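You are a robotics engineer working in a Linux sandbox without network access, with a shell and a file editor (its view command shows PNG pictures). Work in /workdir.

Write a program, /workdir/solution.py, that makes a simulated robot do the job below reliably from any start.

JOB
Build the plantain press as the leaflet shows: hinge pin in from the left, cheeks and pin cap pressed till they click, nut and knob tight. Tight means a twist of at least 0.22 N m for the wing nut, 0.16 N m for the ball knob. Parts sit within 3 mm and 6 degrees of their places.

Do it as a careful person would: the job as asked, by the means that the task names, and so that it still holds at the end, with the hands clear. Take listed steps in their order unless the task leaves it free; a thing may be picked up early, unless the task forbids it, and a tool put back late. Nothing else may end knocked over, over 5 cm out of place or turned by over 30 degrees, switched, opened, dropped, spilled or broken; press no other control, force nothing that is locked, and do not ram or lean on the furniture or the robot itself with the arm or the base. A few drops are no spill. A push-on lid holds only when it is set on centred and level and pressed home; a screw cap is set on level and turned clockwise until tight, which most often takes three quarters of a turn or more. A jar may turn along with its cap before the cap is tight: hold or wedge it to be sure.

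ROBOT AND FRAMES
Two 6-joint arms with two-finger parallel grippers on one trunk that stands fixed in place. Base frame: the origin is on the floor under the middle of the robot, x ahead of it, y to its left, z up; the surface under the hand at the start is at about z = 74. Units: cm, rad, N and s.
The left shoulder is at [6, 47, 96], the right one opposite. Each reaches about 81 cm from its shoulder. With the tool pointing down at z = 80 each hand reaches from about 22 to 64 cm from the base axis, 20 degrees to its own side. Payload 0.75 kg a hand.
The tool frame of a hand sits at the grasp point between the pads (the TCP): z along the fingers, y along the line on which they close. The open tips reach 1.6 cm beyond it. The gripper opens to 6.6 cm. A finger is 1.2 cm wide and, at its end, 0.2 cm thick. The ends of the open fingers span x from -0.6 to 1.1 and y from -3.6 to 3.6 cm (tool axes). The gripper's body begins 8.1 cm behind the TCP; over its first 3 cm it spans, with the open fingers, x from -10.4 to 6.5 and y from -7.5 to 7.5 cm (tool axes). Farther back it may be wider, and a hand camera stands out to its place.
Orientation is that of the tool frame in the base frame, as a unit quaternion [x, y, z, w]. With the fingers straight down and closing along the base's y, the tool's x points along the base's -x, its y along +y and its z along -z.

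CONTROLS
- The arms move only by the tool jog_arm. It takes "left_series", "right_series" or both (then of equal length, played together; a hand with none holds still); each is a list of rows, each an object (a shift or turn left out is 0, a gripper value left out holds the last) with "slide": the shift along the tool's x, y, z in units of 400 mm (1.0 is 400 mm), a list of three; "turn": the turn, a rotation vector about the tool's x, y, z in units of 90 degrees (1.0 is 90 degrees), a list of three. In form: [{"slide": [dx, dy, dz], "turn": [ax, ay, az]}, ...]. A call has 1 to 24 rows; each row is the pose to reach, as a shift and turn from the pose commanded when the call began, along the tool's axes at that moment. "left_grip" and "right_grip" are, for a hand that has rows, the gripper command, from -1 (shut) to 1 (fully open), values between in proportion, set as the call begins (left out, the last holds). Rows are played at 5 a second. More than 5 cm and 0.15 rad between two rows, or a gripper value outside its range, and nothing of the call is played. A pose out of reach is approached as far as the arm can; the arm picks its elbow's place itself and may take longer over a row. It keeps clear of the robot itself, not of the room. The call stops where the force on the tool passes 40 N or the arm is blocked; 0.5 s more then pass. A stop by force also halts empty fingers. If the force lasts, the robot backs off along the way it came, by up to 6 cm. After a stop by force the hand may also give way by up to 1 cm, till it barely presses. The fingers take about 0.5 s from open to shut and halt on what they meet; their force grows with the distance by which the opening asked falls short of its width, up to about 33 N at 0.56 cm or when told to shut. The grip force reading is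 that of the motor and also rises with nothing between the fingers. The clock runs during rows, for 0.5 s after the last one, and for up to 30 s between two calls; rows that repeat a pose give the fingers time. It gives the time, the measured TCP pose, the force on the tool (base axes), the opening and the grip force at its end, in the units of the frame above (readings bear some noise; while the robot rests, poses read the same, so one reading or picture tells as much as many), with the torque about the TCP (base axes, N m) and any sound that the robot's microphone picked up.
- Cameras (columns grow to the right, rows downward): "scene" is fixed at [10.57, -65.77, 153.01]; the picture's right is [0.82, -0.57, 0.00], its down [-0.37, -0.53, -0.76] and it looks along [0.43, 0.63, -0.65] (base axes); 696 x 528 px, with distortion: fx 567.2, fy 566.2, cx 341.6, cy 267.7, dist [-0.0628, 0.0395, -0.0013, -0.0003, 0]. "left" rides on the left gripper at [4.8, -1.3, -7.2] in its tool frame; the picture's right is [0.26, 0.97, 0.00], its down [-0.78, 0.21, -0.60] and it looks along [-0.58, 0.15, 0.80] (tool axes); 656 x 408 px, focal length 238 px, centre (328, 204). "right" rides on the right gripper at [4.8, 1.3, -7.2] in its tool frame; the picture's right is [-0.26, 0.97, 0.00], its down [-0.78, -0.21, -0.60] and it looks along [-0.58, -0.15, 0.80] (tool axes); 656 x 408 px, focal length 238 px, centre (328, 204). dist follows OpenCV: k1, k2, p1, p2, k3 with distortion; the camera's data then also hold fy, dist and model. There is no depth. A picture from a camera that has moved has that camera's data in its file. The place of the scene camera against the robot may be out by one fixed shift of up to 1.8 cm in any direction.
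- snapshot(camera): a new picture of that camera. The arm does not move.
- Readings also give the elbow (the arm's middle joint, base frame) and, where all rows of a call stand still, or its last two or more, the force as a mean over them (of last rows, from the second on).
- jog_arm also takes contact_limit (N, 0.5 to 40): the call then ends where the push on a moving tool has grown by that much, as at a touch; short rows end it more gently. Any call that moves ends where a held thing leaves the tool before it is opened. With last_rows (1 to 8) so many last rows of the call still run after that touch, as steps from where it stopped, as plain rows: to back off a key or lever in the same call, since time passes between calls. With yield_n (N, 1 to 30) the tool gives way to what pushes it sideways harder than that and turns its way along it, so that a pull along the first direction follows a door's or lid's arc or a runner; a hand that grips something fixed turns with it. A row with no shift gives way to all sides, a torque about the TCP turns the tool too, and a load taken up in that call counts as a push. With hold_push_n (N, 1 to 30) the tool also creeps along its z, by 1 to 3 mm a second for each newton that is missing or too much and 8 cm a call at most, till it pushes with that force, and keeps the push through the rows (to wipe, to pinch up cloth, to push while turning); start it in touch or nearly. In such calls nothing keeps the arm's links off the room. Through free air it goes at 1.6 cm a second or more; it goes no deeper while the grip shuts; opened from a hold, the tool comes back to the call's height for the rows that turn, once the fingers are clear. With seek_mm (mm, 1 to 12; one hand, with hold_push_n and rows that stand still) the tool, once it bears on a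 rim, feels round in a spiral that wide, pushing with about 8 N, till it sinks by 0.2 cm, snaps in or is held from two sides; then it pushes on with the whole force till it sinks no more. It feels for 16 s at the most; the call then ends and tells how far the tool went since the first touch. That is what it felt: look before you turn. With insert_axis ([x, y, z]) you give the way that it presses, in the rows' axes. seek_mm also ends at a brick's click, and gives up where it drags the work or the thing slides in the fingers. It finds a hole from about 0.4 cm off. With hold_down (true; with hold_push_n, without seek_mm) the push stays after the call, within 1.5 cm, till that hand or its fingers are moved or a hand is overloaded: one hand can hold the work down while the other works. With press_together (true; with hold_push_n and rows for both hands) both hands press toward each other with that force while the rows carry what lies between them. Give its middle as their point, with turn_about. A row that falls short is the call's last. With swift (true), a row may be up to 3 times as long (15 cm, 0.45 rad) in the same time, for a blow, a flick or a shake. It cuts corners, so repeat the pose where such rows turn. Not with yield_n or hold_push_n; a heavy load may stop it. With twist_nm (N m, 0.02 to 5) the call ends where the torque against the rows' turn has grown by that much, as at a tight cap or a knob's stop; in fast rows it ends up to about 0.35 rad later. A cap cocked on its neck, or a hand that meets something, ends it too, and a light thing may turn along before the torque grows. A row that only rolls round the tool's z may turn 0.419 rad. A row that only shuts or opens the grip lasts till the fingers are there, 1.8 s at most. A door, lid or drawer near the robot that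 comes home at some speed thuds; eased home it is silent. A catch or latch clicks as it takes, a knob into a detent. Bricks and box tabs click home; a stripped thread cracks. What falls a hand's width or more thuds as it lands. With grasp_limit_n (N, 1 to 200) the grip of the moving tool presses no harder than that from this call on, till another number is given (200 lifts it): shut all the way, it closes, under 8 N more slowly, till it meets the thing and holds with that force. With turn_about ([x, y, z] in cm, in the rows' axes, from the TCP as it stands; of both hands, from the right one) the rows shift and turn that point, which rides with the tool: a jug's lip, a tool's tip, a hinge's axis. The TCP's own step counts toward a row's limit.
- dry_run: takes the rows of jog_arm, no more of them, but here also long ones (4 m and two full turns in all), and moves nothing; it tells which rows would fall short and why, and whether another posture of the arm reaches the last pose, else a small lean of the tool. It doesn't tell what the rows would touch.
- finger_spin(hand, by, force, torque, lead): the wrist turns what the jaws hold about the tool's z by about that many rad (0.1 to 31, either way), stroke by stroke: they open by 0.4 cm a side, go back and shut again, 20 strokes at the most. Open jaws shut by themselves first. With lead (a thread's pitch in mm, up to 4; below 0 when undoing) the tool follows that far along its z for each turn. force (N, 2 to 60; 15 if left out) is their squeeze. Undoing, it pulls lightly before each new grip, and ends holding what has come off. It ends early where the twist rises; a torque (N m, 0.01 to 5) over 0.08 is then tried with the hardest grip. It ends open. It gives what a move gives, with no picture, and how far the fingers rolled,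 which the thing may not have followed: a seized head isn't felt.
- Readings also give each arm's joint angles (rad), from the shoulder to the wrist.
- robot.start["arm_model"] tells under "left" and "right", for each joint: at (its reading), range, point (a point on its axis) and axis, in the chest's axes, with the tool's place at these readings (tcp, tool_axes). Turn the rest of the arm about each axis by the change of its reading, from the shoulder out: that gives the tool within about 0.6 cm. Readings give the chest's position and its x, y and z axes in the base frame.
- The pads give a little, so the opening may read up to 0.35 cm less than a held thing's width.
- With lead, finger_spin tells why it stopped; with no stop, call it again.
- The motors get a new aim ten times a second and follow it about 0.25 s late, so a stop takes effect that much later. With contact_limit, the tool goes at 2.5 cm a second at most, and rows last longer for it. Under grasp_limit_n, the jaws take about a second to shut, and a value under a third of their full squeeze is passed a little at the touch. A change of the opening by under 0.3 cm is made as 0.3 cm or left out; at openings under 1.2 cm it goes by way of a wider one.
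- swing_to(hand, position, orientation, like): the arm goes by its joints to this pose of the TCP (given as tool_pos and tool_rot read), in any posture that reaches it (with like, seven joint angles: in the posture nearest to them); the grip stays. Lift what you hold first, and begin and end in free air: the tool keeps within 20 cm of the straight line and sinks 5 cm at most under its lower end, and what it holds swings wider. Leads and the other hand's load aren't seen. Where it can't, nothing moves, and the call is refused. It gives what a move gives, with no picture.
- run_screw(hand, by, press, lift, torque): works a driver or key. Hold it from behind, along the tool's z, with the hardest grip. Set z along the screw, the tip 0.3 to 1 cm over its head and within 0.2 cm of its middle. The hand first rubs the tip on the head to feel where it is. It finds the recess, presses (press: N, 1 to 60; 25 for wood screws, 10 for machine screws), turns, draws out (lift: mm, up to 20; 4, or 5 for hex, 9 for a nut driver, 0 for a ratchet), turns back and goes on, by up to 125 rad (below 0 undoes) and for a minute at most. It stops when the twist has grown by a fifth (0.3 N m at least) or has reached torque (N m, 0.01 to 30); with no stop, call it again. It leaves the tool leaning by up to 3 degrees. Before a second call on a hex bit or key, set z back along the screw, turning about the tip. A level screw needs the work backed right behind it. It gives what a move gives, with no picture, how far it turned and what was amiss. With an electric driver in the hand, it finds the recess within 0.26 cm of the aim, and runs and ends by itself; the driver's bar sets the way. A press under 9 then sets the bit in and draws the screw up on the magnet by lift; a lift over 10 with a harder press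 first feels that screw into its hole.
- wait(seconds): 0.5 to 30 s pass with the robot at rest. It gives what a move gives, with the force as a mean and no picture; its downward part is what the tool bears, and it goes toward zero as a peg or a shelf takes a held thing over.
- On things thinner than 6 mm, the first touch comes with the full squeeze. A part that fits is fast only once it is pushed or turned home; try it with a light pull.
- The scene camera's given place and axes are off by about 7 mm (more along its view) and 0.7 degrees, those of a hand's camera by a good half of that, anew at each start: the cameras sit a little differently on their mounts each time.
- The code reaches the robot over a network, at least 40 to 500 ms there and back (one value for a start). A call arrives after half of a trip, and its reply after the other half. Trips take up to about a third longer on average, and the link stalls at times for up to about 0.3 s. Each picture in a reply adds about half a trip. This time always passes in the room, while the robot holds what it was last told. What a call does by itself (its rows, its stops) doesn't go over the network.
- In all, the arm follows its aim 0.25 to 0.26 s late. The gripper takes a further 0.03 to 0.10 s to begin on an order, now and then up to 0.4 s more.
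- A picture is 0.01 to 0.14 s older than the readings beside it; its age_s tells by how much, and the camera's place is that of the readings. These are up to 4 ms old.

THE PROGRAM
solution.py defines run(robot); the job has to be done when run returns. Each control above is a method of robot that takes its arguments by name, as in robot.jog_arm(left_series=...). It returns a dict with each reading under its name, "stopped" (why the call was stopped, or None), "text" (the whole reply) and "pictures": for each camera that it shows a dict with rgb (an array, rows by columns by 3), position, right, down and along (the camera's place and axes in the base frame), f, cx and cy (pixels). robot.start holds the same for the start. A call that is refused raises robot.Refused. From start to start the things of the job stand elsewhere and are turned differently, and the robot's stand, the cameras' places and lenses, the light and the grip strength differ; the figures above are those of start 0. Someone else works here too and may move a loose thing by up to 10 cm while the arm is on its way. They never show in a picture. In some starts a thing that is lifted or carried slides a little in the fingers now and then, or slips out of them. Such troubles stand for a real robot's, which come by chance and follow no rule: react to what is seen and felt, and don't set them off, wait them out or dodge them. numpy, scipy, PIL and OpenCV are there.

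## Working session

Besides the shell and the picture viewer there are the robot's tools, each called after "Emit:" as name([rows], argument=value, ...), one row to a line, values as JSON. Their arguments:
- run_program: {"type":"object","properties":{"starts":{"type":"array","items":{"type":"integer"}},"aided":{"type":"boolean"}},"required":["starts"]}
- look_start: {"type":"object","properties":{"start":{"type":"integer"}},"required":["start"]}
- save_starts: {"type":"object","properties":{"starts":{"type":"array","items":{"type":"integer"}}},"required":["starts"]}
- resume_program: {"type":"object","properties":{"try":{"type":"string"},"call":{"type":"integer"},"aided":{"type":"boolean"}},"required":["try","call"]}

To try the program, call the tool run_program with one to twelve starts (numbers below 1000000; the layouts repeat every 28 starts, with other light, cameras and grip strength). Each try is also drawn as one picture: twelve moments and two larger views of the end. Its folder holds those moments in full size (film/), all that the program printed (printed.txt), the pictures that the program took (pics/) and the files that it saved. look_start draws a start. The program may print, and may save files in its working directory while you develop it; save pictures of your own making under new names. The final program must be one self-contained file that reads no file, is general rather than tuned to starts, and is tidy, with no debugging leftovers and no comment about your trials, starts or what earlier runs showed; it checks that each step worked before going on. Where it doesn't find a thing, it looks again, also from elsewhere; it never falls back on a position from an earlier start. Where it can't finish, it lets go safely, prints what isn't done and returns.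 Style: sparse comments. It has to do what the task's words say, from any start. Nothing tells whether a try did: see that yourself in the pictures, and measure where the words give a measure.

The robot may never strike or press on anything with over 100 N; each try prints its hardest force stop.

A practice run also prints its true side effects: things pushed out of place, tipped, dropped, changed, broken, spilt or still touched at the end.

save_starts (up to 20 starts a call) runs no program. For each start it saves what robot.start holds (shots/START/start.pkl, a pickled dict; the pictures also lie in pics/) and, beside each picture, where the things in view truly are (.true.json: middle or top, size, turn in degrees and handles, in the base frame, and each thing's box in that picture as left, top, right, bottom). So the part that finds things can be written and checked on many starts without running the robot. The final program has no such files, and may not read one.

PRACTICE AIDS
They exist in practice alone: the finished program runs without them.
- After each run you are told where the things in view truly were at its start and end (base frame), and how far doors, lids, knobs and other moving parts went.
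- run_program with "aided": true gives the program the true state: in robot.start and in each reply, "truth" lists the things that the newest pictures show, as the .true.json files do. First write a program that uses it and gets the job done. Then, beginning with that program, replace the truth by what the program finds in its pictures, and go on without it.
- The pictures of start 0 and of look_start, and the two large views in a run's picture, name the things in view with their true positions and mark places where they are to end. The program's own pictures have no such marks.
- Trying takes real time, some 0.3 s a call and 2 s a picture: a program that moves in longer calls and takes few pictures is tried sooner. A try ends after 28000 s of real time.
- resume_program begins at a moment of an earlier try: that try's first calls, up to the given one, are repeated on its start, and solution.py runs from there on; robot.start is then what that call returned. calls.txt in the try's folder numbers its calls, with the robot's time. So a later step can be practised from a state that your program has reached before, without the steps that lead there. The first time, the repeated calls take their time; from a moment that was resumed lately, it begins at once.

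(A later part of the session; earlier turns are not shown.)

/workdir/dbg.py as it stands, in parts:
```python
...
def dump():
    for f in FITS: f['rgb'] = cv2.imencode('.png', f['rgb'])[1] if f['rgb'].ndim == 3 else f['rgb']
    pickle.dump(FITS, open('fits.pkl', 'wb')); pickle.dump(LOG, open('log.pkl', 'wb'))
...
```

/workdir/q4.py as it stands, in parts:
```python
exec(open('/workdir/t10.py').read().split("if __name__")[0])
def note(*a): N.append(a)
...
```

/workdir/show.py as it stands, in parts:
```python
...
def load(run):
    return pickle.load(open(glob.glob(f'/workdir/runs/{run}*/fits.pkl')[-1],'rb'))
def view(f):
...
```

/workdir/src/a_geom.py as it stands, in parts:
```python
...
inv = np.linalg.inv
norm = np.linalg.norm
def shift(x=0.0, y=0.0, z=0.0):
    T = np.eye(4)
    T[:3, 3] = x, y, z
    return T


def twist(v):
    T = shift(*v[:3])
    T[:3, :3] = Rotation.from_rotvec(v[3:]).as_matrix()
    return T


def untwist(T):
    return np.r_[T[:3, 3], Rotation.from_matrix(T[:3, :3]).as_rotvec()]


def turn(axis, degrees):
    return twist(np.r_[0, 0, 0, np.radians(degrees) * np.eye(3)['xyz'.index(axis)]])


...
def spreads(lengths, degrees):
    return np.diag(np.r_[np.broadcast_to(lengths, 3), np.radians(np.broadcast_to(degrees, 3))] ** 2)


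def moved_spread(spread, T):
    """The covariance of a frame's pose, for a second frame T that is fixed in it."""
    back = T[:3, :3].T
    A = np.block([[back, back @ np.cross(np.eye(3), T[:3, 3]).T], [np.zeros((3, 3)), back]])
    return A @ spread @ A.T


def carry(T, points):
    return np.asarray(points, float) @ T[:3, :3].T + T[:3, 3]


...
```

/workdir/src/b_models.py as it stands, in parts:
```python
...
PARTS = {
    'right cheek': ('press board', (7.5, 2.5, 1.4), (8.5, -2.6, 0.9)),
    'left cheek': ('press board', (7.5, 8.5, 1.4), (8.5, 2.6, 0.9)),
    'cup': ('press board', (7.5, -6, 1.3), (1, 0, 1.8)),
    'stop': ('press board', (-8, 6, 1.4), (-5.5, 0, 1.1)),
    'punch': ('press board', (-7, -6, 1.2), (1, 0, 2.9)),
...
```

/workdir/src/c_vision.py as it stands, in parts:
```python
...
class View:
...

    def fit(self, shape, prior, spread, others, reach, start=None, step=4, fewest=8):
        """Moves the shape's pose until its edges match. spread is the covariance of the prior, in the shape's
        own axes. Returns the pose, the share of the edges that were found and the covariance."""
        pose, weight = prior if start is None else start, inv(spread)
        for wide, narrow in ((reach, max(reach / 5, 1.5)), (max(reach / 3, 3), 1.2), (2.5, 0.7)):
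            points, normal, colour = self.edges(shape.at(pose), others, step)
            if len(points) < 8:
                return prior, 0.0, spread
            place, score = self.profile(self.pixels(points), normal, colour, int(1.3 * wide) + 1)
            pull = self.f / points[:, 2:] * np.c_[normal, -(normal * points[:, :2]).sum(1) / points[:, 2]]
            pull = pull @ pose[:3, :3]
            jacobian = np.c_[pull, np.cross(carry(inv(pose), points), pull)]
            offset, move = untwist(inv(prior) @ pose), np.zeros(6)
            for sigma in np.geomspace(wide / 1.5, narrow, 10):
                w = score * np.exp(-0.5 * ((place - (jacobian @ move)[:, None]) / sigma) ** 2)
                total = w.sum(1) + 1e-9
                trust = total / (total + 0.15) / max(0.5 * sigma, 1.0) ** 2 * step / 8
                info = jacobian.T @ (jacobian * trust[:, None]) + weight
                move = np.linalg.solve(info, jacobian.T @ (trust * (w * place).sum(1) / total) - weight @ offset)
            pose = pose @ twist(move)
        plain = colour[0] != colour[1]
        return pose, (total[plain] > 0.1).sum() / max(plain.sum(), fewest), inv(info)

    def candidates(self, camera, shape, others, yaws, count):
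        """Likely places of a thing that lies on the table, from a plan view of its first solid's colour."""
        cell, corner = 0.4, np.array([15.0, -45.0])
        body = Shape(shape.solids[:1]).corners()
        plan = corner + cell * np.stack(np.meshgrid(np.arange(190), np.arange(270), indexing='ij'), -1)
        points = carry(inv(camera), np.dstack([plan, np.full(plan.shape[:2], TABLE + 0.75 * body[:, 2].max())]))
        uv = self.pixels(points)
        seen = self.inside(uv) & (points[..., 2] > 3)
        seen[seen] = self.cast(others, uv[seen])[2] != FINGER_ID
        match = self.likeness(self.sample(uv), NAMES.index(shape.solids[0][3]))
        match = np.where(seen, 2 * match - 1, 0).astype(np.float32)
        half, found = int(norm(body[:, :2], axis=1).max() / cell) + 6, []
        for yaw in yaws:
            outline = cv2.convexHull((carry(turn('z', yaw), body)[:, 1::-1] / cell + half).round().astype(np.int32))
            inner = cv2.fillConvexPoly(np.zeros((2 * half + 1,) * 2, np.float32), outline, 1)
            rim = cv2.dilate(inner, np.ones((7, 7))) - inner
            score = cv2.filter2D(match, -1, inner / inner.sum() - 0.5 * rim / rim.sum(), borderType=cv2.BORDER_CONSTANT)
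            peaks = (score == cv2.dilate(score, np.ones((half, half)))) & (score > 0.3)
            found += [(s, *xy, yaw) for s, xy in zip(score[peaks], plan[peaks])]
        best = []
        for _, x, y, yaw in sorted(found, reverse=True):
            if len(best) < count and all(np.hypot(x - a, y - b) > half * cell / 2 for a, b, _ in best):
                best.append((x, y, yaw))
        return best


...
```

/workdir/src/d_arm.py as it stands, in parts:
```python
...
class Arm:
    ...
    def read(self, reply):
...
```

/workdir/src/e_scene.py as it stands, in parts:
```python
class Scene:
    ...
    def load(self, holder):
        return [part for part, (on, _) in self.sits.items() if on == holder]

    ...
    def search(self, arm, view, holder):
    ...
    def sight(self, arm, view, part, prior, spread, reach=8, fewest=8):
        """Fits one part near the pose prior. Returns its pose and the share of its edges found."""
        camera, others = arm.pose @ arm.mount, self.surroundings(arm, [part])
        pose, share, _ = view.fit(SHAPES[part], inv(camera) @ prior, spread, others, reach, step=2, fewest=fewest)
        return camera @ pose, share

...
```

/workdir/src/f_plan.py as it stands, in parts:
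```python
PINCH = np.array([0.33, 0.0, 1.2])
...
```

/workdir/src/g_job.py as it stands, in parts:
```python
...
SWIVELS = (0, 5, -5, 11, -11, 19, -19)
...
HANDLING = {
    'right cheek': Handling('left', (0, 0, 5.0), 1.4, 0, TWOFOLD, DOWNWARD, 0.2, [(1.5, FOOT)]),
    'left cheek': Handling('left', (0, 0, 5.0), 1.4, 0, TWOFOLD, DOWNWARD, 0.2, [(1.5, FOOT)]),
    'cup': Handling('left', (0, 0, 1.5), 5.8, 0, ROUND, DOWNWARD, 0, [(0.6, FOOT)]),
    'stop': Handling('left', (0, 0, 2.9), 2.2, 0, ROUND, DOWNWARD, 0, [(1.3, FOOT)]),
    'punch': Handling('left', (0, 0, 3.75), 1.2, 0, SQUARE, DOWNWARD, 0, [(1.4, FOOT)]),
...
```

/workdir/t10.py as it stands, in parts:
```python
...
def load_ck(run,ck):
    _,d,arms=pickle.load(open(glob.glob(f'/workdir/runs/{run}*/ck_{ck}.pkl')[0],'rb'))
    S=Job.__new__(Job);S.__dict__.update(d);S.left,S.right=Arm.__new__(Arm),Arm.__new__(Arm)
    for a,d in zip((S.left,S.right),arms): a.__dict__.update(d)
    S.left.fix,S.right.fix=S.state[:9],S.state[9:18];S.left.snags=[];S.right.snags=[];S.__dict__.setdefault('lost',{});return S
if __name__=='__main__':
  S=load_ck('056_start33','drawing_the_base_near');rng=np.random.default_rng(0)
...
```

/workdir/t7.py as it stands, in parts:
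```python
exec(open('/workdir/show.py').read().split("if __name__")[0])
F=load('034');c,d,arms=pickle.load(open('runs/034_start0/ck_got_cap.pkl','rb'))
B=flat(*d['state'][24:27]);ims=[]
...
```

View /workdir/v/a.png

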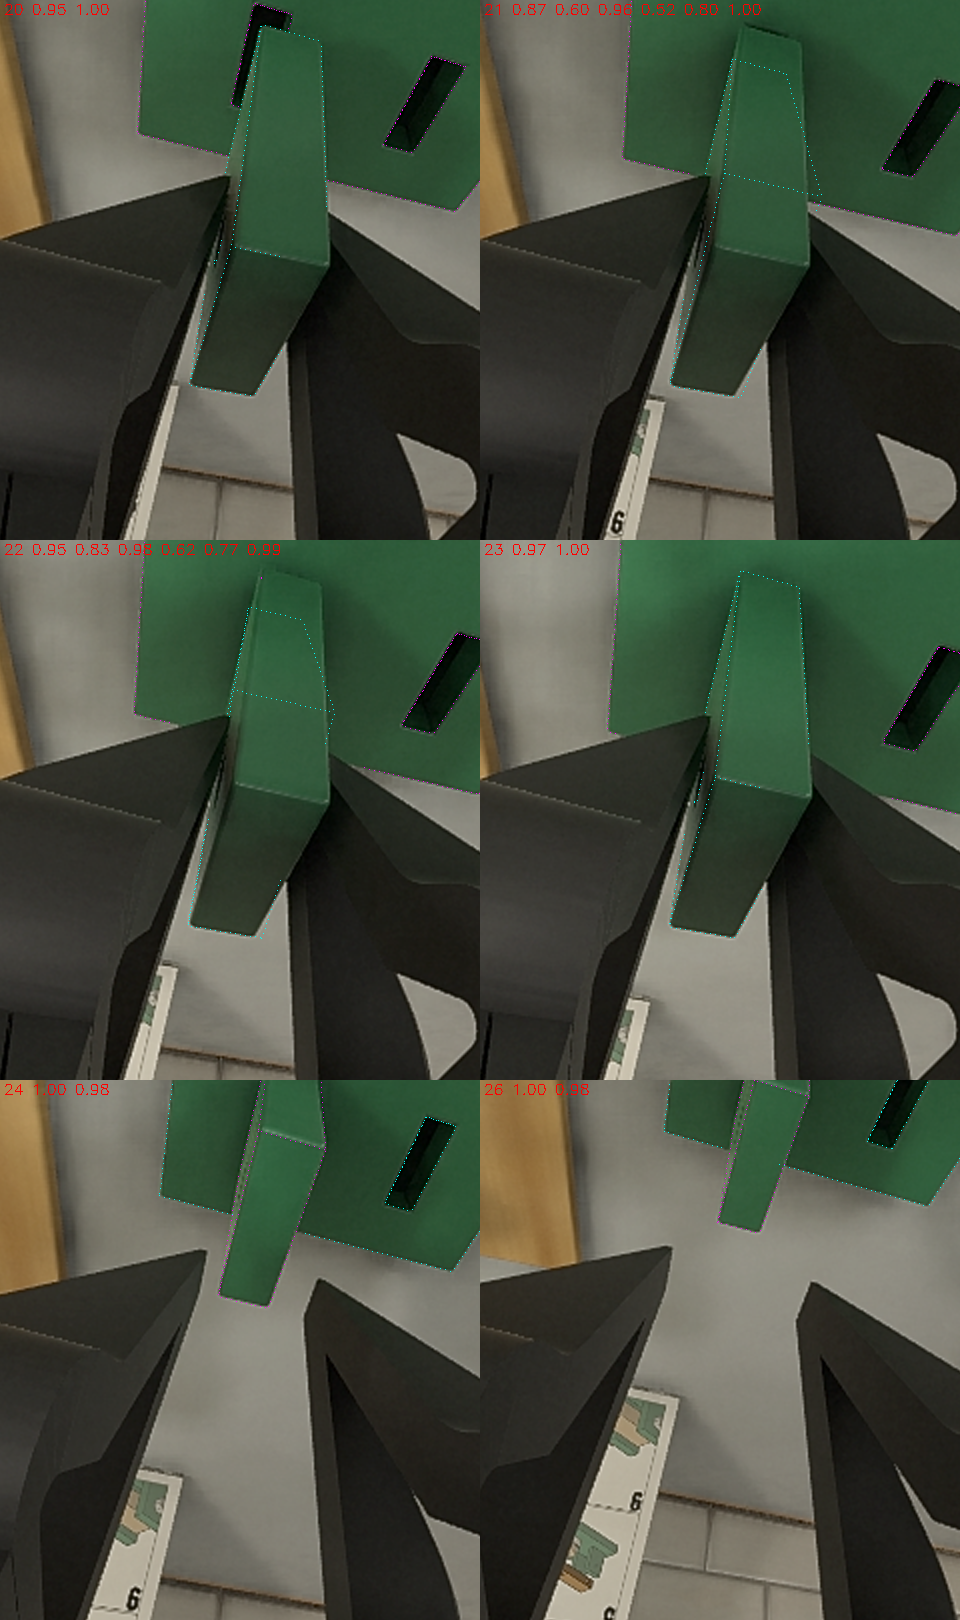

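```bash
cd /workdir; python3 - <<'E'
import re,glob,numpy as np
from collections import defaultdict
J=defaultdict(list);tot=defaultdict(int)
for f in sorted(glob.glob('runs/05[36]_*/notes.txt')+glob.glob('runs/06[02]_*/notes.txt')):
    part=None;ep=[]
    def flush():
        if part and len(ep)>1:
            a=np.array([e[1] for e in ep]);d=np.abs(np.diff(a,axis=0));tot[part]+=1
            if d[:,4].max()>(2.5 if part not in('nut','washer','knob','cap') else 8) or d[:,[0,2]].max()>0.22: J[part].append((f.split('/')[1],' '.join('%s(%.2f,%.2f,%.0f)'%(e[0],e[1][0],e[1][2],e[1][4]) for e in ep)))
    for l in open(f):
        m=re.search(r'\] grip ([a-z ]+?) \d',l) or re.search(r'\] turning ([a-z ]+?) \d',l)
        if m: flush();part=m.group(1);ep=[]
        m=re.search(r'v(\d+)\] hold (\S+) (\d+) \S+ \[(.*)\]',l)
        if m: ep.append((m.group(2),np.array(m.group(4).split(),float)))
    flush()
for p in tot:
    print(p,len(J[p]),'/',tot[p])
    for j in J[p]: print('    ',*j)
E
```

```text
right cheek 11 / 48
     053_start17 0.87(-0.11,0.04,-0) 0.85(-0.10,0.13,-5) 0.91(-0.09,0.03,-0) 0.92(-0.10,0.03,0) 0.94(-0.11,0.04,0) 0.96(-0.10,0.03,0)
     053_start18 0.98(0.39,0.05,3) 0.87(0.68,0.48,1) 0.98(0.67,0.54,1) 0.95(0.70,0.52,1) 0.96(0.71,0.52,2) 0.98(0.68,0.54,1)
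     056_start25 0.95(0.07,-0.15,1) 0.88(0.09,-0.17,1) 0.86(0.08,-0.16,1) 0.84(0.20,-0.22,-2) 0.94(0.24,-0.26,-2) 0.94(0.21,-0.25,-4) 0.93(0.11,-0.20,-1)
     056_start31 0.82(-0.04,0.13,2) 0.94(0.10,0.10,3) 0.97(0.07,0.11,2) 0.99(0.08,0.10,2) 0.97(0.08,0.10,2) 0.99(0.09,0.37,3) 0.98(0.16,0.30,5)
     056_start33 0.89(0.01,-0.05,-1) 0.84(0.04,-0.05,-1) 0.87(0.04,-0.06,-1) 0.88(0.02,-0.06,-1) 0.89(0.01,-0.06,-1) 0.88(-0.02,-0.04,-4) 0.9(-0.02,-0.04,-4)
     060_start43 0.93(-0.06,-0.07,0) 0.84(-0.06,-0.07,1) 0.85(-0.05,-0.08,1) 0.88(-0.02,-0.03,-4) 0.84(-0.03,-0.04,-3) 0.8(-0.04,-0.10,1) 0.79(-0.03,-0.10,1) 0.84(-0.01,-0.12,1) 0.83(-0.01,-0.06,-3) 0.8(-0.04,-0.09,1)
     062_start47 0.89(-0.05,0.04,-0) 0.84(-0.01,0.06,4) 0.7(0.00,0.06,6) 0.78(0.07,0.10,2) 0.71(0.14,0.06,1) 0.76(0.30,-0.02,6)
     062_start48 0.95(-0.02,0.05,-0) 0.88(-0.02,0.03,-0) 0.95(-0.02,0.03,-0) 0.89(0.05,0.01,-3) 0.91(0.02,0.07,-8) 0.97(-0.05,0.04,-2)
     062_start52 0.99(0.13,-0.10,-1) 0.98(0.14,-0.11,-0) 0.98(0.14,-0.11,-0) 0.94(0.14,-0.11,-0) 0.96(0.19,-0.16,-0) 0.94(0.14,-0.11,-3) 0.87(0.12,-0.09,-3)
     062_start54 0.92(-0.03,0.03,0) 0.88(-0.02,0.02,0) 0.86(-0.02,0.02,0) 0.85(-0.02,0.02,1) 0.84(-0.03,0.02,0) 0.9(-0.02,0.02,-3) 0.87(-0.02,0.02,-3)
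     062_start55 0.96(0.04,0.12,0) 0.89(0.04,0.12,1) 0.94(0.04,0.11,1) 0.95(0.05,0.11,1) 0.95(0.04,0.12,1) 0.91(0.05,0.10,-2) 0.83(0.07,0.07,-2)
left cheek 1 / 43
     056_start31 0.8(0.00,0.06,-1) 0.81(-0.01,0.10,-1) 0.82(0.01,0.07,-1) 0.8(0.01,0.07,-1) 0.79(0.02,0.05,-1) 0.81(0.01,0.02,-2) 0.83(0.01,0.02,-2) 0.82(0.01,0.02,-2) 0.83(0.01,0.03,-2) 0.88(-0.00,0.02,-3) 0.87(-0.00,0.02,-3) 0.8(0.00,0.02,-3) 0.83(-0.00,0.02,-3) 0.96(-0.04,0.00,-5) 0.98(-0.05,0.02,-6) 0.95(-0.04,0.01,-6) 0.9(-0.02,-0.00,-6) 0.85(-0.01,-0.05,-5) 0.87(-0.02,-0.01,-4) 0.9(-0.03,0.00,-4) 0.93(-0.03,-0.00,-4) 0.94(-0.04,-0.02,-5) 0.94(-0.05,-0.01,-5) 0.89(-0.03,-0.06,-6) 0.99(-0.04,-0.01,-5) 0.85(-0.04,-0.02,-5)
cup 1 / 43
     062_start52 0.84(0.03,-0.07,-0) 0.71(0.30,0.52,-1) 0.76(0.30,0.54,-1) 0.77(0.30,0.55,-1) 0.78(0.30,0.55,-2) 0.77(0.30,0.55,-1)
stop 0 / 43
punch 3 / 44
     053_start13 0.93(0.07,0.03,0) 0.83(0.12,0.33,-1) 0.86(0.09,0.39,-0) 0.88(0.09,0.41,-0) 0.88(0.09,0.41,-0) 0.87(0.08,0.41,-0)
     060_start37 0.87(-0.02,-0.00,-0) 0.81(0.05,0.41,-2) 0.86(0.02,0.53,-1) 0.9(0.01,0.56,-1) 0.9(-0.01,0.58,-0) 0.9(-0.01,0.58,-0)
     062_start55 0.82(-0.01,0.04,-0) 0.84(0.04,0.27,-1) 0.87(0.02,0.33,-1) 0.85(0.02,0.34,-0) 0.89(0.01,0.36,-0) 0.89(0.01,0.37,-0)
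lever 6 / 81
     053_start16 0.98(-0.00,-0.09,0) 0.85(-0.00,-0.09,0) 1.0(-0.00,-0.10,0) 0.46(-0.15,-0.20,19)
     056_start25 0.95(-0.00,0.17,-0) 0.97(-0.01,0.19,-0) 0.99(-0.01,0.18,-0) 0.99(-0.00,0.17,-0) 0.99(-0.01,0.18,-0) 0.97(-0.01,0.18,-0) 0.99(-0.02,0.16,-3) 0.99(-0.01,0.16,-3) 0.97(-0.01,0.15,-3) 0.97(0.01,0.13,-3) 0.95(-0.00,0.14,-3) 0.97(0.00,0.14,-3) 0.96(0.01,0.13,-3) 0.95(0.01,0.14,-3) 0.94(0.02,0.13,-3)
     056_start26 0.92(-0.06,0.09,0) 0.96(-0.09,0.24,-4) 0.94(-0.09,0.24,-4) 0.96(-0.08,0.24,-4) 0.99(-0.06,0.22,-4) 1.0(-0.07,0.23,-4) 1.0(-0.08,0.23,-4) 1.0(-0.07,0.23,-4) 1.0(-0.07,0.22,-4) 0.97(-0.06,0.22,-4)
     060_start37 0.91(0.07,-0.07,0) 1.0(0.06,0.15,-4) 0.98(0.06,0.14,-4) 1.0(0.07,0.14,-4) 1.0(0.07,0.14,-4) 1.0(0.07,0.13,-4) 1.0(0.06,0.13,-6) 1.0(0.06,0.13,-6) 1.0(0.06,0.13,-6) 0.99(0.07,0.13,-6) 0.89(0.07,0.13,-6)
     062_start52 1.0(0.04,-0.00,0) 0.98(0.04,0.12,-3) 1.0(0.03,0.12,-3) 0.99(0.03,0.12,-3) 0.99(0.03,0.12,-3) 0.99(0.04,0.12,-3) 1.0(0.03,0.12,-3) 0.99(0.03,0.12,-3) 0.99(0.04,0.12,-3) 0.96(0.05,0.12,-3)
     062_start55 0.98(0.05,-0.04,-0) 1.0(0.14,0.23,-5) 1.0(0.13,0.23,-5) 0.97(0.14,0.23,-5)
pin 15 / 40
     053_start22 0.84(-0.05,-0.00,4) 1.0(-0.03,-0.02,0) 1.0(-0.06,0.01,0) 1.0(-0.06,0.02,0) 1.0(-0.06,0.02,-0) 1.0(-0.04,0.00,-0) 1.0(-0.03,-0.00,-0) 0.98(-0.05,0.01,-0) 0.9(-0.04,0.01,-0) 0.46(-0.05,0.01,-0)
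     053_start23 0.81(-0.09,0.15,3) 1.0(-0.08,0.14,-0) 1.0(-0.08,0.15,-1) 1.0(-0.09,0.17,-1) 1.0(-0.09,0.17,-0) 1.0(-0.09,0.17,-0) 1.0(-0.09,0.17,-0) 0.91(-0.10,0.18,-0) 0.9(-0.09,0.17,-0) 0.74(-0.09,0.18,-0)
     056_start25 0.9(-0.02,0.03,0) 1.0(-0.03,0.03,-0) 1.0(-0.03,0.03,0) 1.0(-0.04,0.04,0) 0.97(-0.03,0.03,-0) 0.97(-0.00,-0.01,1) 0.99(0.01,-0.04,1) 0.97(0.02,-0.04,1) 0.88(0.00,-0.03,1) 0.83(0.01,-0.03,1) 0.81(-0.19,0.54,-1)
     056_start29 0.85(-0.05,0.09,4) 0.97(-0.03,0.08,0) 0.9(-0.04,0.10,-0) 0.91(-0.05,0.11,-0) 0.97(-0.04,0.11,-0) 0.98(-0.04,0.10,0) 0.98(-0.04,0.10,0) 0.95(-0.05,0.11,0) 0.94(-0.05,0.11,0) 0.7(-0.05,0.12,0)
     056_start31 0.76(-0.04,-0.22,16) 0.86(-0.01,-0.19,8) 1.0(0.01,-0.16,3) 1.0(-0.01,-0.13,2) 1.0(-0.02,-0.11,2) 0.99(-0.03,-0.09,3) 1.0(-0.04,-0.08,3) 0.96(-0.05,-0.07,3) 1.0(-0.06,-0.06,3) 0.93(-0.06,-0.06,3) 0.73(-0.06,-0.05,3)
     056_start35 0.56(-0.01,-0.06,-8) 0.83(-0.07,-0.07,9) 0.84(-0.03,-0.06,4) 0.97(0.02,-0.16,-0) 0.97(0.06,-0.18,3) 0.72(0.08,-0.21,4) 0.91(0.11,-0.25,-0) 0.82(0.14,-0.25,-3) 0.93(0.19,-0.25,-8) 0.93(0.30,-0.26,-10) 0.9(0.39,-0.28,-9) 0.9(0.42,-0.30,-9) 0.92(0.45,-0.32,-9) 0.89(0.52,-0.29,-13) 0.89(0.60,-0.33,-15) 0.91(0.63,-0.35,-16) 0.9(0.68,-0.30,-22) 0.9(0.70,-0.28,-25) 0.87(0.71,-0.27,-27) 0.93(0.72,-0.28,-28) 0.75(0.61,-0.32,-30) 0.64(0.72,0.24,-31) 0.84(0.80,0.08,-26) 0.57(0.71,0.08,-29) 0.7(0.62,-0.02,-25) 0.79(0.40,-0.28,-18) 0.81(0.30,-0.32,-19) 0.81(0.28,-0.30,-20) 0.81(0.30,-0.29,-20) 0.88(0.77,-0.16,-20) 0.84(0.79,-0.18,-20) 0.71(0.82,-0.10,-23)
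     060_start37 0.88(-0.08,0.02,-0) 0.88(-0.08,0.01,-1) 0.97(-0.08,0.01,-1) 0.83(-0.08,0.01,-0) 0.88(-0.08,0.01,-0) 1.0(-0.06,-0.01,-0) 1.0(-0.06,-0.01,0) 0.97(-0.07,0.00,0) 0.94(-0.07,-0.00,0) 0.82(-0.29,0.61,-2)
     060_start40 0.97(0.02,0.11,-0) 1.0(0.01,0.12,-0) 1.0(0.01,0.13,-0) 0.99(0.01,0.12,-0) 0.99(0.02,0.11,-0) 0.98(0.02,0.11,-1) 1.0(0.03,0.10,-1) 1.0(0.02,0.11,-1) 1.0(0.02,0.11,-2) 0.74(-0.21,0.80,-4)
     060_start42 0.81(-0.00,0.05,-0) 1.0(-0.01,0.06,-0) 1.0(-0.03,0.09,-0) 0.98(-0.03,0.08,-0) 1.0(-0.02,0.07,-0) 1.0(-0.00,0.05,-0) 0.98(0.00,0.05,-0) 0.85(-0.01,0.05,-1) 0.85(0.01,0.03,-1) 0.6(-0.23,0.66,-3)
     062_start45 0.83(-0.03,-0.04,0) 0.88(-0.02,-0.07,-0) 0.98(-0.02,-0.07,-0) 0.8(-0.01,-0.08,-0) 0.77(-0.01,-0.09,-0) 0.95(-0.01,-0.09,-0) 0.96(0.01,-0.12,-0) 0.98(0.02,-0.13,0) 0.83(0.01,-0.12,0) 0.87(0.01,-0.13,0) 0.9(-0.19,0.49,-1)
     062_start48 0.84(-0.01,0.05,-0) 0.97(-0.00,0.04,-0) 0.98(-0.00,0.04,-0) 0.88(-0.01,0.04,-0) 0.97(-0.02,0.05,-0) 0.99(-0.01,0.05,0) 0.98(-0.01,0.05,1) 0.98(-0.02,0.06,1) 0.92(-0.02,0.07,1) 0.85(-0.23,0.67,-1)
     062_start49 0.94(-0.09,-0.02,-0) 0.99(-0.09,-0.04,-1) 0.98(-0.09,-0.04,-1) 0.97(-0.09,-0.05,-1) 0.92(-0.11,-0.07,7) 0.97(-0.05,-0.08,5) 0.95(-0.04,-0.09,5) 0.85(-0.04,-0.10,5) 0.96(-0.03,-0.11,5) 0.76(-0.03,-0.12,5)
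     062_start50 0.93(-0.06,0.16,0) 0.98(-0.07,0.17,0) 1.0(-0.07,0.18,-0) 0.99(-0.08,0.19,0) 1.0(-0.07,0.18,0) 1.0(-0.06,0.17,1) 1.0(-0.06,0.17,0) 0.97(-0.07,0.19,-0) 0.98(-0.08,0.19,-0) 0.9(-0.29,0.82,-3)
     062_start51 0.88(-0.05,0.04,-0) 0.98(-0.07,0.05,-0) 1.0(-0.07,0.07,-0) 0.99(-0.08,0.07,-0) 0.99(-0.07,0.06,-0) 0.98(-0.06,0.05,0) 0.99(-0.05,0.04,0) 0.95(-0.05,0.04,0) 0.98(-0.05,0.03,0) 0.9(-0.27,0.64,-2)
     062_start54 0.69(-0.04,-0.02,0) 1.0(-0.04,-0.03,-1) 1.0(-0.04,-0.02,-1) 0.98(-0.04,-0.02,-0) 0.96(-0.03,-0.03,-1) 0.91(-0.02,-0.06,-0) 0.93(-0.00,-0.07,-0) 0.85(-0.01,-0.08,0) 0.76(-0.00,-0.09,0) 0.81(-0.20,0.50,-1)
cap 0 / 36
washer 1 / 36
     056_start26 0.77(0.08,0.01,-0) 0.82(0.31,0.19,3) 0.84(0.30,0.22,3) 0.85(0.30,0.22,3) 0.95(0.30,0.24,3) 0.93(0.30,0.25,3)
nut 3 / 37
     053_start17 0.53(-0.09,-0.03,8) 0.72(-0.17,-0.05,-1) 0.64(-0.19,-0.01,-1) 0.71(-0.20,0.01,-1) 0.68(-0.22,0.07,-1) 0.65(-0.23,0.10,-1)
     062_start45 0.49(0.01,-0.09,9) 0.63(-0.08,-0.15,-1) 0.68(-0.07,-0.16,-1) 0.67(-0.07,-0.16,-1) 0.61(-0.07,-0.15,-1) 0.61(-0.07,-0.16,-1)
     062_start53 0.57(0.09,0.07,1) 0.77(0.03,-0.00,-1) 0.79(0.06,0.09,-10) 0.72(-0.01,0.16,-7) 0.66(-0.02,0.10,-3) 0.73(0.01,0.04,-3)
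knob 0 / 36
```

```bash
cd /workdir && cat > h1.py <<'E'
exec(open('/workdir/t10.py').read().split("if __name__")[0])
import inspect,textwrap
src=open('/workdir/src/c_vision.py').read()
s=src[src.index('    def fit('):src.index('    def candidates(')].replace("        plain = colour","        self.last=(total,colour)\n        plain = colour")
exec('class V2(View):\n'+s)
def view(f): return V2(dict(rgb=cv2.imdecode(f['rgb'],1),f=237.6,cx=328.,cy=204.,right=[1,0,0],down=[0,1,0],along=[0,0,1],position=[0,0,0]),f['grey'])
rng=np.random.default_rng(int(sys.argv[2]));OUT=[]
for run in sorted(glob.glob(sys.argv[1])):
    name=run.split('/')[1];F=pickle.load(open(run+'/fits.pkl','rb'))
    for part in PARTS:
        try: S=load_ck(name,'got_'+part.replace(' ','_'))
        except IndexError: continue
        call=pickle.load(open(run+'/ck_got_'+part.replace(' ','_')+'.pkl','rb'))[0]
        arm=getattr(S,HANDLING[part].side);i0=max(i for i,f in enumerate(F) if f['call']<=call)
        ep=[]
        for f in F[i0+1:]:
            if f['held']!=part or f['side']!=arm.side: break
            ep.append(f)
        if len(ep)<4: continue
        gripped=shift(*-PINCH)@arm.gripped
        sl=np.array([untwist(shift(*-PINCH)@f['in_hand']@inv(gripped)) for f in ep[1:5]]);truth=np.median(sl,0)
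        for k in range(min(4,len(ep))):
            f=ep[k];v=view(f);S.state[:]=f['state'];S.sits=f['sits'];arm.q=f['q'];arm.width=f['width'];arm.in_hand=f['in_hand']
            down=arm.pose[2,:3]*[-1,0,-1]
            for pert in [(0,0),[(0,6),(0,-6),(0,12),(0,-12),(0.4,0),(0.8,0)][rng.integers(6)]]:
                slip=untwist(shift(*-pert[0]*down)@turn('y',-pert[1])@twist(truth))*[1,0,1,0,1,0];R=[]
                for sunk,sw in [(0,s) for s in SWIVELS]+[(s,0) for s in (0.3,0.6,0.9,1.3,-0.3)]:
                    held=shift(*sunk*down)@turn('y',sw)@twist(slip)@gripped
                    give=moved_spread(spreads((0.1,0.06,0.1),(1,1.8,1)),held);v.last=(np.zeros(1),np.zeros((2,1)))
                    pose,share=S.sight(arm,v,part,arm.pose@shift(*PINCH)@held,give,10)
                    tot,col=v.last;pl=col[0]!=col[1];tip=HANDLING[part].rims[0][1]
                    e=carry(inv(arm.pose)@pose,tip)-carry(shift(*PINCH)@twist(truth)@gripped,tip)
                    R.append((sunk,sw,share,norm(e),pl.sum(),(~pl).sum(),(tot/(tot+.15))[pl].sum(),(tot/(tot+.15))[~pl].sum(),(tot/(tot+.04))[pl].sum(),(tot/(tot+.04))[~pl].sum()))
                OUT.append((name,part,k,pert,np.array(R)))
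    print(name,len(OUT),flush=True)
    pickle.dump(OUT,open('v/h1_%s.pkl'%sys.argv[2],'wb'))
E
(timeout 570 python3 h1.py 'runs/060_*' 1 > v/h1a.txt 2>&1 &); timeout 570 python3 h1.py 'runs/062_*' 2 > v/h1b.txt 2>&1; tail -3 v/h1a.txt v/h1b.txt
```

```text
tail: option used in invalid context -- 3
```

```bash
cd /workdir && tail -n3 v/h1a.txt; tail -n3 v/h1b.txt; cat > h2.py <<'E'
import pickle,numpy as np
from collections import defaultdict
D=pickle.load(open('v/h1_1.pkl','rb'))+pickle.load(open('v/h1_2.pkl','rb'))
def pick(R,metric,m,ms,early=.92):
    q=metric(R);fits=[]
    for i,r in enumerate(R):
        if r[0] and max(f[2] for f in fits)>0.6: break
        pen=(m+.002*abs(r[1]))*(r[1]!=0)+ms*(r[0]!=0)
        fits.append((q[i]-pen,r[3],r[2]-pen))
        if fits[-1][2]>early: break
    return max(fits)[1]
M={'share':lambda R:R[:,2],'trust':lambda R:(R[:,6]+R[:,7])/np.maximum(R[:,4]+R[:,5],8),'soft':lambda R:(R[:,8]+R[:,9])/np.maximum(R[:,4]+R[:,5],8)}
parts=list(dict.fromkeys(d[1] for d in D))
print(' '*18,' '.join('%11s'%p[:11] for p in parts))
for name,m in (('share',.05),('share',.1),('share',.15),('trust',.02),('trust',.05),('trust',.08),('soft',.02),('soft',.05),('soft',.08),('share',1)):
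    E=defaultdict(list)
    for _,p,k,pert,R in D: E[p,pert!=(0,0)].append(pick(R,M[name],m,max(.1,m)))
    print('%-8s %.2f     '%(name,m),' '.join('%5.0f/%-5.0f'%(100*np.mean(np.array(E[p,False])>.2),100*np.mean(np.array(E[p,True])>.2)) for p in parts))
E
python3 h2.py
```

```text
060_start41 528
060_start42 616
060_start43 704
062_start53 840
062_start54 928
062_start55 1016
                   right cheek  left cheek         cup        stop       punch       lever         pin         cap      washer         nut        knob
share    0.05          2/15        0/20        0/0         0/51        0/14        0/0         0/43        0/18        0/4         0/9         0/5    
share    0.10          1/16        0/21        0/0         0/55        0/15        0/0         0/46        0/18        0/3         0/13        0/5    
share    0.15          1/20        0/30        0/0         0/56        0/18        0/0         0/55        0/18        0/4         0/16        0/4    
trust    0.02          1/11        0/21        0/0         0/52        0/15        0/0         0/42        0/16        0/3         0/4         0/4    
trust    0.05          1/11        0/22        0/0         0/52        0/15        0/0         0/41        0/16        0/3         0/7         0/5    
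trust    0.08          1/16        0/22        0/0         0/52        0/16        0/0         0/43        0/16        0/5         0/9         0/7    
soft     0.02          1/11        0/21        0/0         0/51        0/16        0/0         0/42        0/14        0/4         0/3         0/4    
soft     0.05          1/11        0/21        0/0         0/54        0/14        0/0         0/43        0/14        0/5         0/5         0/7    
soft     0.08          1/12        0/24        0/0         0/56        0/15        0/0         0/45        0/16        0/5         0/8         0/8    
share    1.00          1/39        0/52        0/6         0/56        0/28        0/8         0/66        0/22        0/22        0/32        0/17   
```

```bash
cd /workdir && grep "spot pin" runs/062_start48/notes.txt | head -12; grep -h -A3 "hold" runs/062_start49/notes.txt | grep -B8 -A30 "TROUBLE" | head -5; grep -v 'look\|search' runs/062_start49/notes.txt | grep -B8 -A42 TROUBLE | cut -c1-190; grep -v 'look\|search' runs/062_start47/notes.txt | grep -B6 -A32 TROUBLE | cut -c1-190
```

```text
[406 661s v114] spot pin 0 0.25 [43.79 23.56 74.89]
[406 661s v114] spot pin 0 0.25 [43.43 11.76 79.46]
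[406 661s v114] spot pin 0 0.18 [51.8  -1.55 74.89]
[410 667s v115] spot pin 1 0.27 [25.97  5.73 77.29]
[410 667s v115] spot pin 1 0.27 [49.37  0.01 77.06]
[410 667s v115] spot pin 1 0.26 [24.88 10.1  77.29]
[414 674s v116] spot pin 2 0.3 [48.16 11.55 74.89]
[423 696s v118] spot pin 2 0.27 [47.75 11.34 77.06]
[433 722s v120] spot pin 2 0.22 [65.26  8.28 78.56]
[437 730s v121] spot pin 3 0.29 [50.2  -1.42 76.53]
[448 759s v123] spot pin 3 0.23 [47.07 -2.81 74.89]
[448 759s v123] spot pin 3 0.18 [54.84 -8.5  79.6 ]
[277 587s v85] checkpoint lever
[277 587s v85] DONE lever
[277 587s v85] grip pin 1.48 20 2.81
[281 599s v86] find pin 0.57 [-0.03 -0.05  0.    0.1   0.    0.72]
[283 602s v87] find pin 0.65 [ 0.   -0.05  0.    0.15 -0.    0.42]
[284 605s v87] at grip [-0.03  0.01 -0.06 -0.12 -0.03  0.03]
[285 607s v87] width 1.66
[286 610s v87]  ROBOT jog_arm ['stopped in row 8 (left hand): the held thing left the tool']
[287 612s v87] TROUBLE the pin has left the fingers
[287 612s v87] checkpoint trouble pin 0
[296 632s v88] spot pin 0 0.76 [52.46 40.2  76.07]
[305 658s v90] study 0.56 [-0.   1.   0.1] 0.53 [-0.  1.  0.] 0.26 [ 0.1 -0.9 -0.3] 0.38 [ 0.1  0.9 -0.5] 0.28 [ 0.1 -0.9 -0.3] 0.49 [-0.1  1.   0.2]
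[305 658s v90] locate pin 0 0.54 [52.06 43.66 76.19  4.45 -0.18  2.83]
[305 658s v90] spot pin 0 0.66 [51.41 39.9  79.53]
[305 658s v90] spot pin 0 0.61 [52.69 40.46 76.09]
[305 658s v90] grip pin 3.24 20 2.81
[308 667s v91] find pin 0.51 [ 0.04 -0.13 -0.6   4.44 -0.28  1.74]
[310 670s v92] find pin 0.52 [ 0.01  0.05 -0.02  0.41 -0.23  0.48]
[311 674s v92] at grip [ 0.03  0.03  0.04 -0.32 -0.07 -0.  ]
[312 676s v92] width 1.66
[314 680s v93] hold 0.94 1 1.66 [-0.09  0.02 -0.02  0.16 -0.43  0.41]
[314 680s v93] checkpoint got pin
[316 686s v94] hold 0.99 1 1.66 [-0.09  0.02 -0.04  0.14 -0.76  0.38]
[318 689s v95] hold 0.98 1 1.66 [-0.09  0.01 -0.04  0.11 -0.62  0.31]
[320 692s v96] hold 0.97 1 1.66 [-0.09  0.01 -0.05  0.09 -0.6   0.24]
[325 702s v96] over 7.9 [ 0.06  8.16 -0.01  0.29  0.19 -0.01]
[327 705s v97] hold 0.92 7 1.66 [-0.11  0.02 -0.07 -0.57  7.29 -1.35]
[327 705s v97] probe [ 0.26  7.65 -1.24  8.24 -0.02  1.65] [-5.2  2.3 -1.3]
[329 708s v98] hold 0.97 1 1.66 [-0.05  0.02 -0.08 -0.22  5.35 -0.51]
[333 716s v98] over 6.4 [ 0.06  6.69 -0.04 -0.18 -0.32 -0.28]
[335 718s v99] hold 0.95 1 1.66 [-0.04  0.01 -0.09 -0.15  5.12 -0.38]
[335 718s v99] probe [ 0.06  6.04  0.09 -0.01 -0.16  0.1 ] [-2.4  1.6  0.8]
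[337 722s v100] hold 0.85 1 1.66 [-0.04  0.02 -0.1  -0.03  5.12 -0.12]
[339 727s v100] over 2.7 [-0.05  2.95  0.04  0.07  0.21  0.35]
[341 729s v101] hold 0.96 1 1.66 [-0.03  0.01 -0.11  0.08  5.22  0.19]
[341 729s v101] probe [-0.03  2.52  0.03  0.2   0.05  0.13] [-4.9  4.6  0.7]
[343 733s v102] hold 0.76 1 1.66 [-0.03  0.02 -0.12  0.01  5.27 -0.02]
[343 733s v102] down [ 0.03  0.16 -0.02 -0.07 -0.19  0.14] [ 2.4 -2.6  0.5]
[346 738s v103] find pin 0.97 [ 0.04  0.18 -0.03  0.1  19.82  0.42]
[346 738s v103] checkpoint in pin
[346 738s v103] checkpoint pin
[346 738s v103] DONE pin
[346 738s v103] grip cap 1.21 20 1.08
[354 756s v105] touch left [-1.7  0.9 -1.6] [-0.11 -0.08 -0.08]
[358 767s v106] find cap 0.96 [-0.04  0.03 -0.01  0.11 -0.   -0.05]
[360 770s v107] find cap 0.99 [-0.04  0.03 -0.02  0.22 -0.    0.31]
[361 773s v107] at grip [-0.04  0.06 -0.06 -0.02 -0.08  0.19]
[362 775s v107] width 1.89
[364 779s v108] hold 0.83 7 1.89 [ 0.04 -0.03  0.08 -0.04 -1.26 -0.19]
[364 779s v108] checkpoint got cap
[366 785s v109] hold 0.98 1 1.89 [ 0.02 -0.01  0.1  -0.08 -2.   -0.29]
[68 124s v22] over 1.5 [ 0.11 -0.14  1.79 -0.04 -0.27  0.2 ]
[70 126s v23] hold 0.71 7 1.36 [ 0.14 -0.    0.06 -0.2   1.26 -0.1 ]
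[70 126s v23] probe [-0.07  0.02  1.32  0.58 -0.47 -0.11] [-5.8  7.8 -0.1]
[72 129s v24] hold 0.76 1 1.35 [ 0.3  -0.   -0.02 -0.87  5.68 -0.01]
[72 129s v24] down [ 0.07 -0.06  1.1  -0.09  3.88  0.51] [-2.3  2.5  4.9]
[75 134s v25] find right cheek 0.0 [0.12 0.08 1.1  0.04 4.05 1.09]
[75 134s v25] TROUBLE the right cheek is not where it was
[75 134s v25] checkpoint trouble right cheek 0
[84 153s v26] spot right cheek 0 0.69 [53.8  -1.58 74.69]
[94 187s v28] study 0.36 [-1.  -0.2 -0. ] 0.39 [-1.  -0.2 -0. ] 0.39 [-1.  -0.2 -0. ] -0.05 [-0.7 -0.3  0.6] 0.45 [1.  0.2 0. ] 0.41 [1.  0.2 0. ]
[94 187s v28] locate right cheek 0 0.45 [45.82 -2.96 76.47 77.08 69.58 88.93]
[94 187s v28] spot right cheek 0 0.5 [50.92  2.14 76.22]
[94 187s v28] spot right cheek 0 0.37 [45.93  2.93 80.05]
[94 187s v28] turning right cheek 32.07 right [  50.12   -2.15   77.2  -174.34  -16.31  -32.31] 4.56 -21
[99 219s v29] find right cheek 0.81 [-6.85  9.22  1.04 79.27 63.79 83.15]
[101 222s v30] find right cheek 0.81 [-6.89  9.2   1.15 80.98 62.46 84.8 ]
[103 226s v30] at grip [ 0.03  0.07 -0.05  0.75  0.24  0.45]
[104 228s v30] width 4.54
[106 232s v31] hold 0.79 7 4.54 [-0.04 -0.04  0.03  0.26 -0.72 -0.53]
[106 232s v31] rest right cheek 14.76 [ 28.78   0.02  75.35  88.26 -20.39   5.63] [  28.03   -4.31   76.06  104.65 -124.71   19.39]
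[109 244s v32] hold 0.86 7 4.54 [-0.04 -0.04  0.03  0.09  0.04 -0.35]
[112 251s v32] put [ 0.14  0.54 -0.1  -0.02  0.13  0.07] [-3.7 -9.4 10.7]
[121 272s v33] spot right cheek 0 0.84 [28.54 -4.35 74.9 ]
[130 302s v35] study 0.71 [-0.1 -0.9 -0.3] 0.71 [-0.1 -0.9 -0.3] 0.64 [-0.1 -0.9 -0.3] 0.49 [0.1 0.9 0.3] 0.44 [0.1 0.9 0.3] 0.41 [0.1 0.9 0.3]
[130 302s v35] locate right cheek 0 0.63 [  28.86   -0.08   76.96  -11.7  -140.06  104.67]
[130 302s v35] spot right cheek 0 0.69 [28.57 -3.87 76.6 ]
[130 302s v35] spot right cheek 0 0.51 [28.44  2.67 79.42]
[130 302s v35] turning right cheek 21.72 right [  28.01   -5.6    76.09 -116.21  -99.67  -36.64] 4.37 None
[136 344s v36] find right cheek 0.88 [ -15.19   -3.23    2.14  -11.97 -139.85  104.73]
[138 347s v37] find right cheek 0.87 [ -15.18   -3.23    2.15  -10.53 -139.67  104.3 ]
[142 356s v37] at grip [ 0.01  0.06 -0.01  0.1   0.09 -0.42]
[143 358s v37] width 4.36
[145 361s v38] hold 0.92 7 4.36 [ 0.09  0.   -0.01 -0.69  2.12  0.52]
[145 361s v38] rest right cheek 0.73 [27.94 -6.01 74.02 -0.05  0.71 11.3 ] [ 28.13  -6.73  79.66 -89.5   75.1   67.01]
[149 379s v39] hold 0.79 7 4.36 [ 0.08 -0.    0.01 -0.81  2.44  0.49]
[151 384s v39] put [ 0.17  0.12  0.01  0.46 -0.53  0.2 ] [-1.7 -2.2  2.7]
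[160 408s v40] spot right cheek 0 1.01 [28.4  -6.41 77.21]
[169 439s v42] study 0.77 [-0.  0.  1.] 0.71 [-0.  0.  1.] -0.03 [-0.  0.  1.] 0.02 [-1.  -0.1  0.3] -0.09 [1.  0.2 0.1] -0.31 [1.  0.2 0. ]
[169 439s v42] locate right cheek 0 0.77 [28.08 -5.72 74.   -0.3  -0.02 10.98]
```

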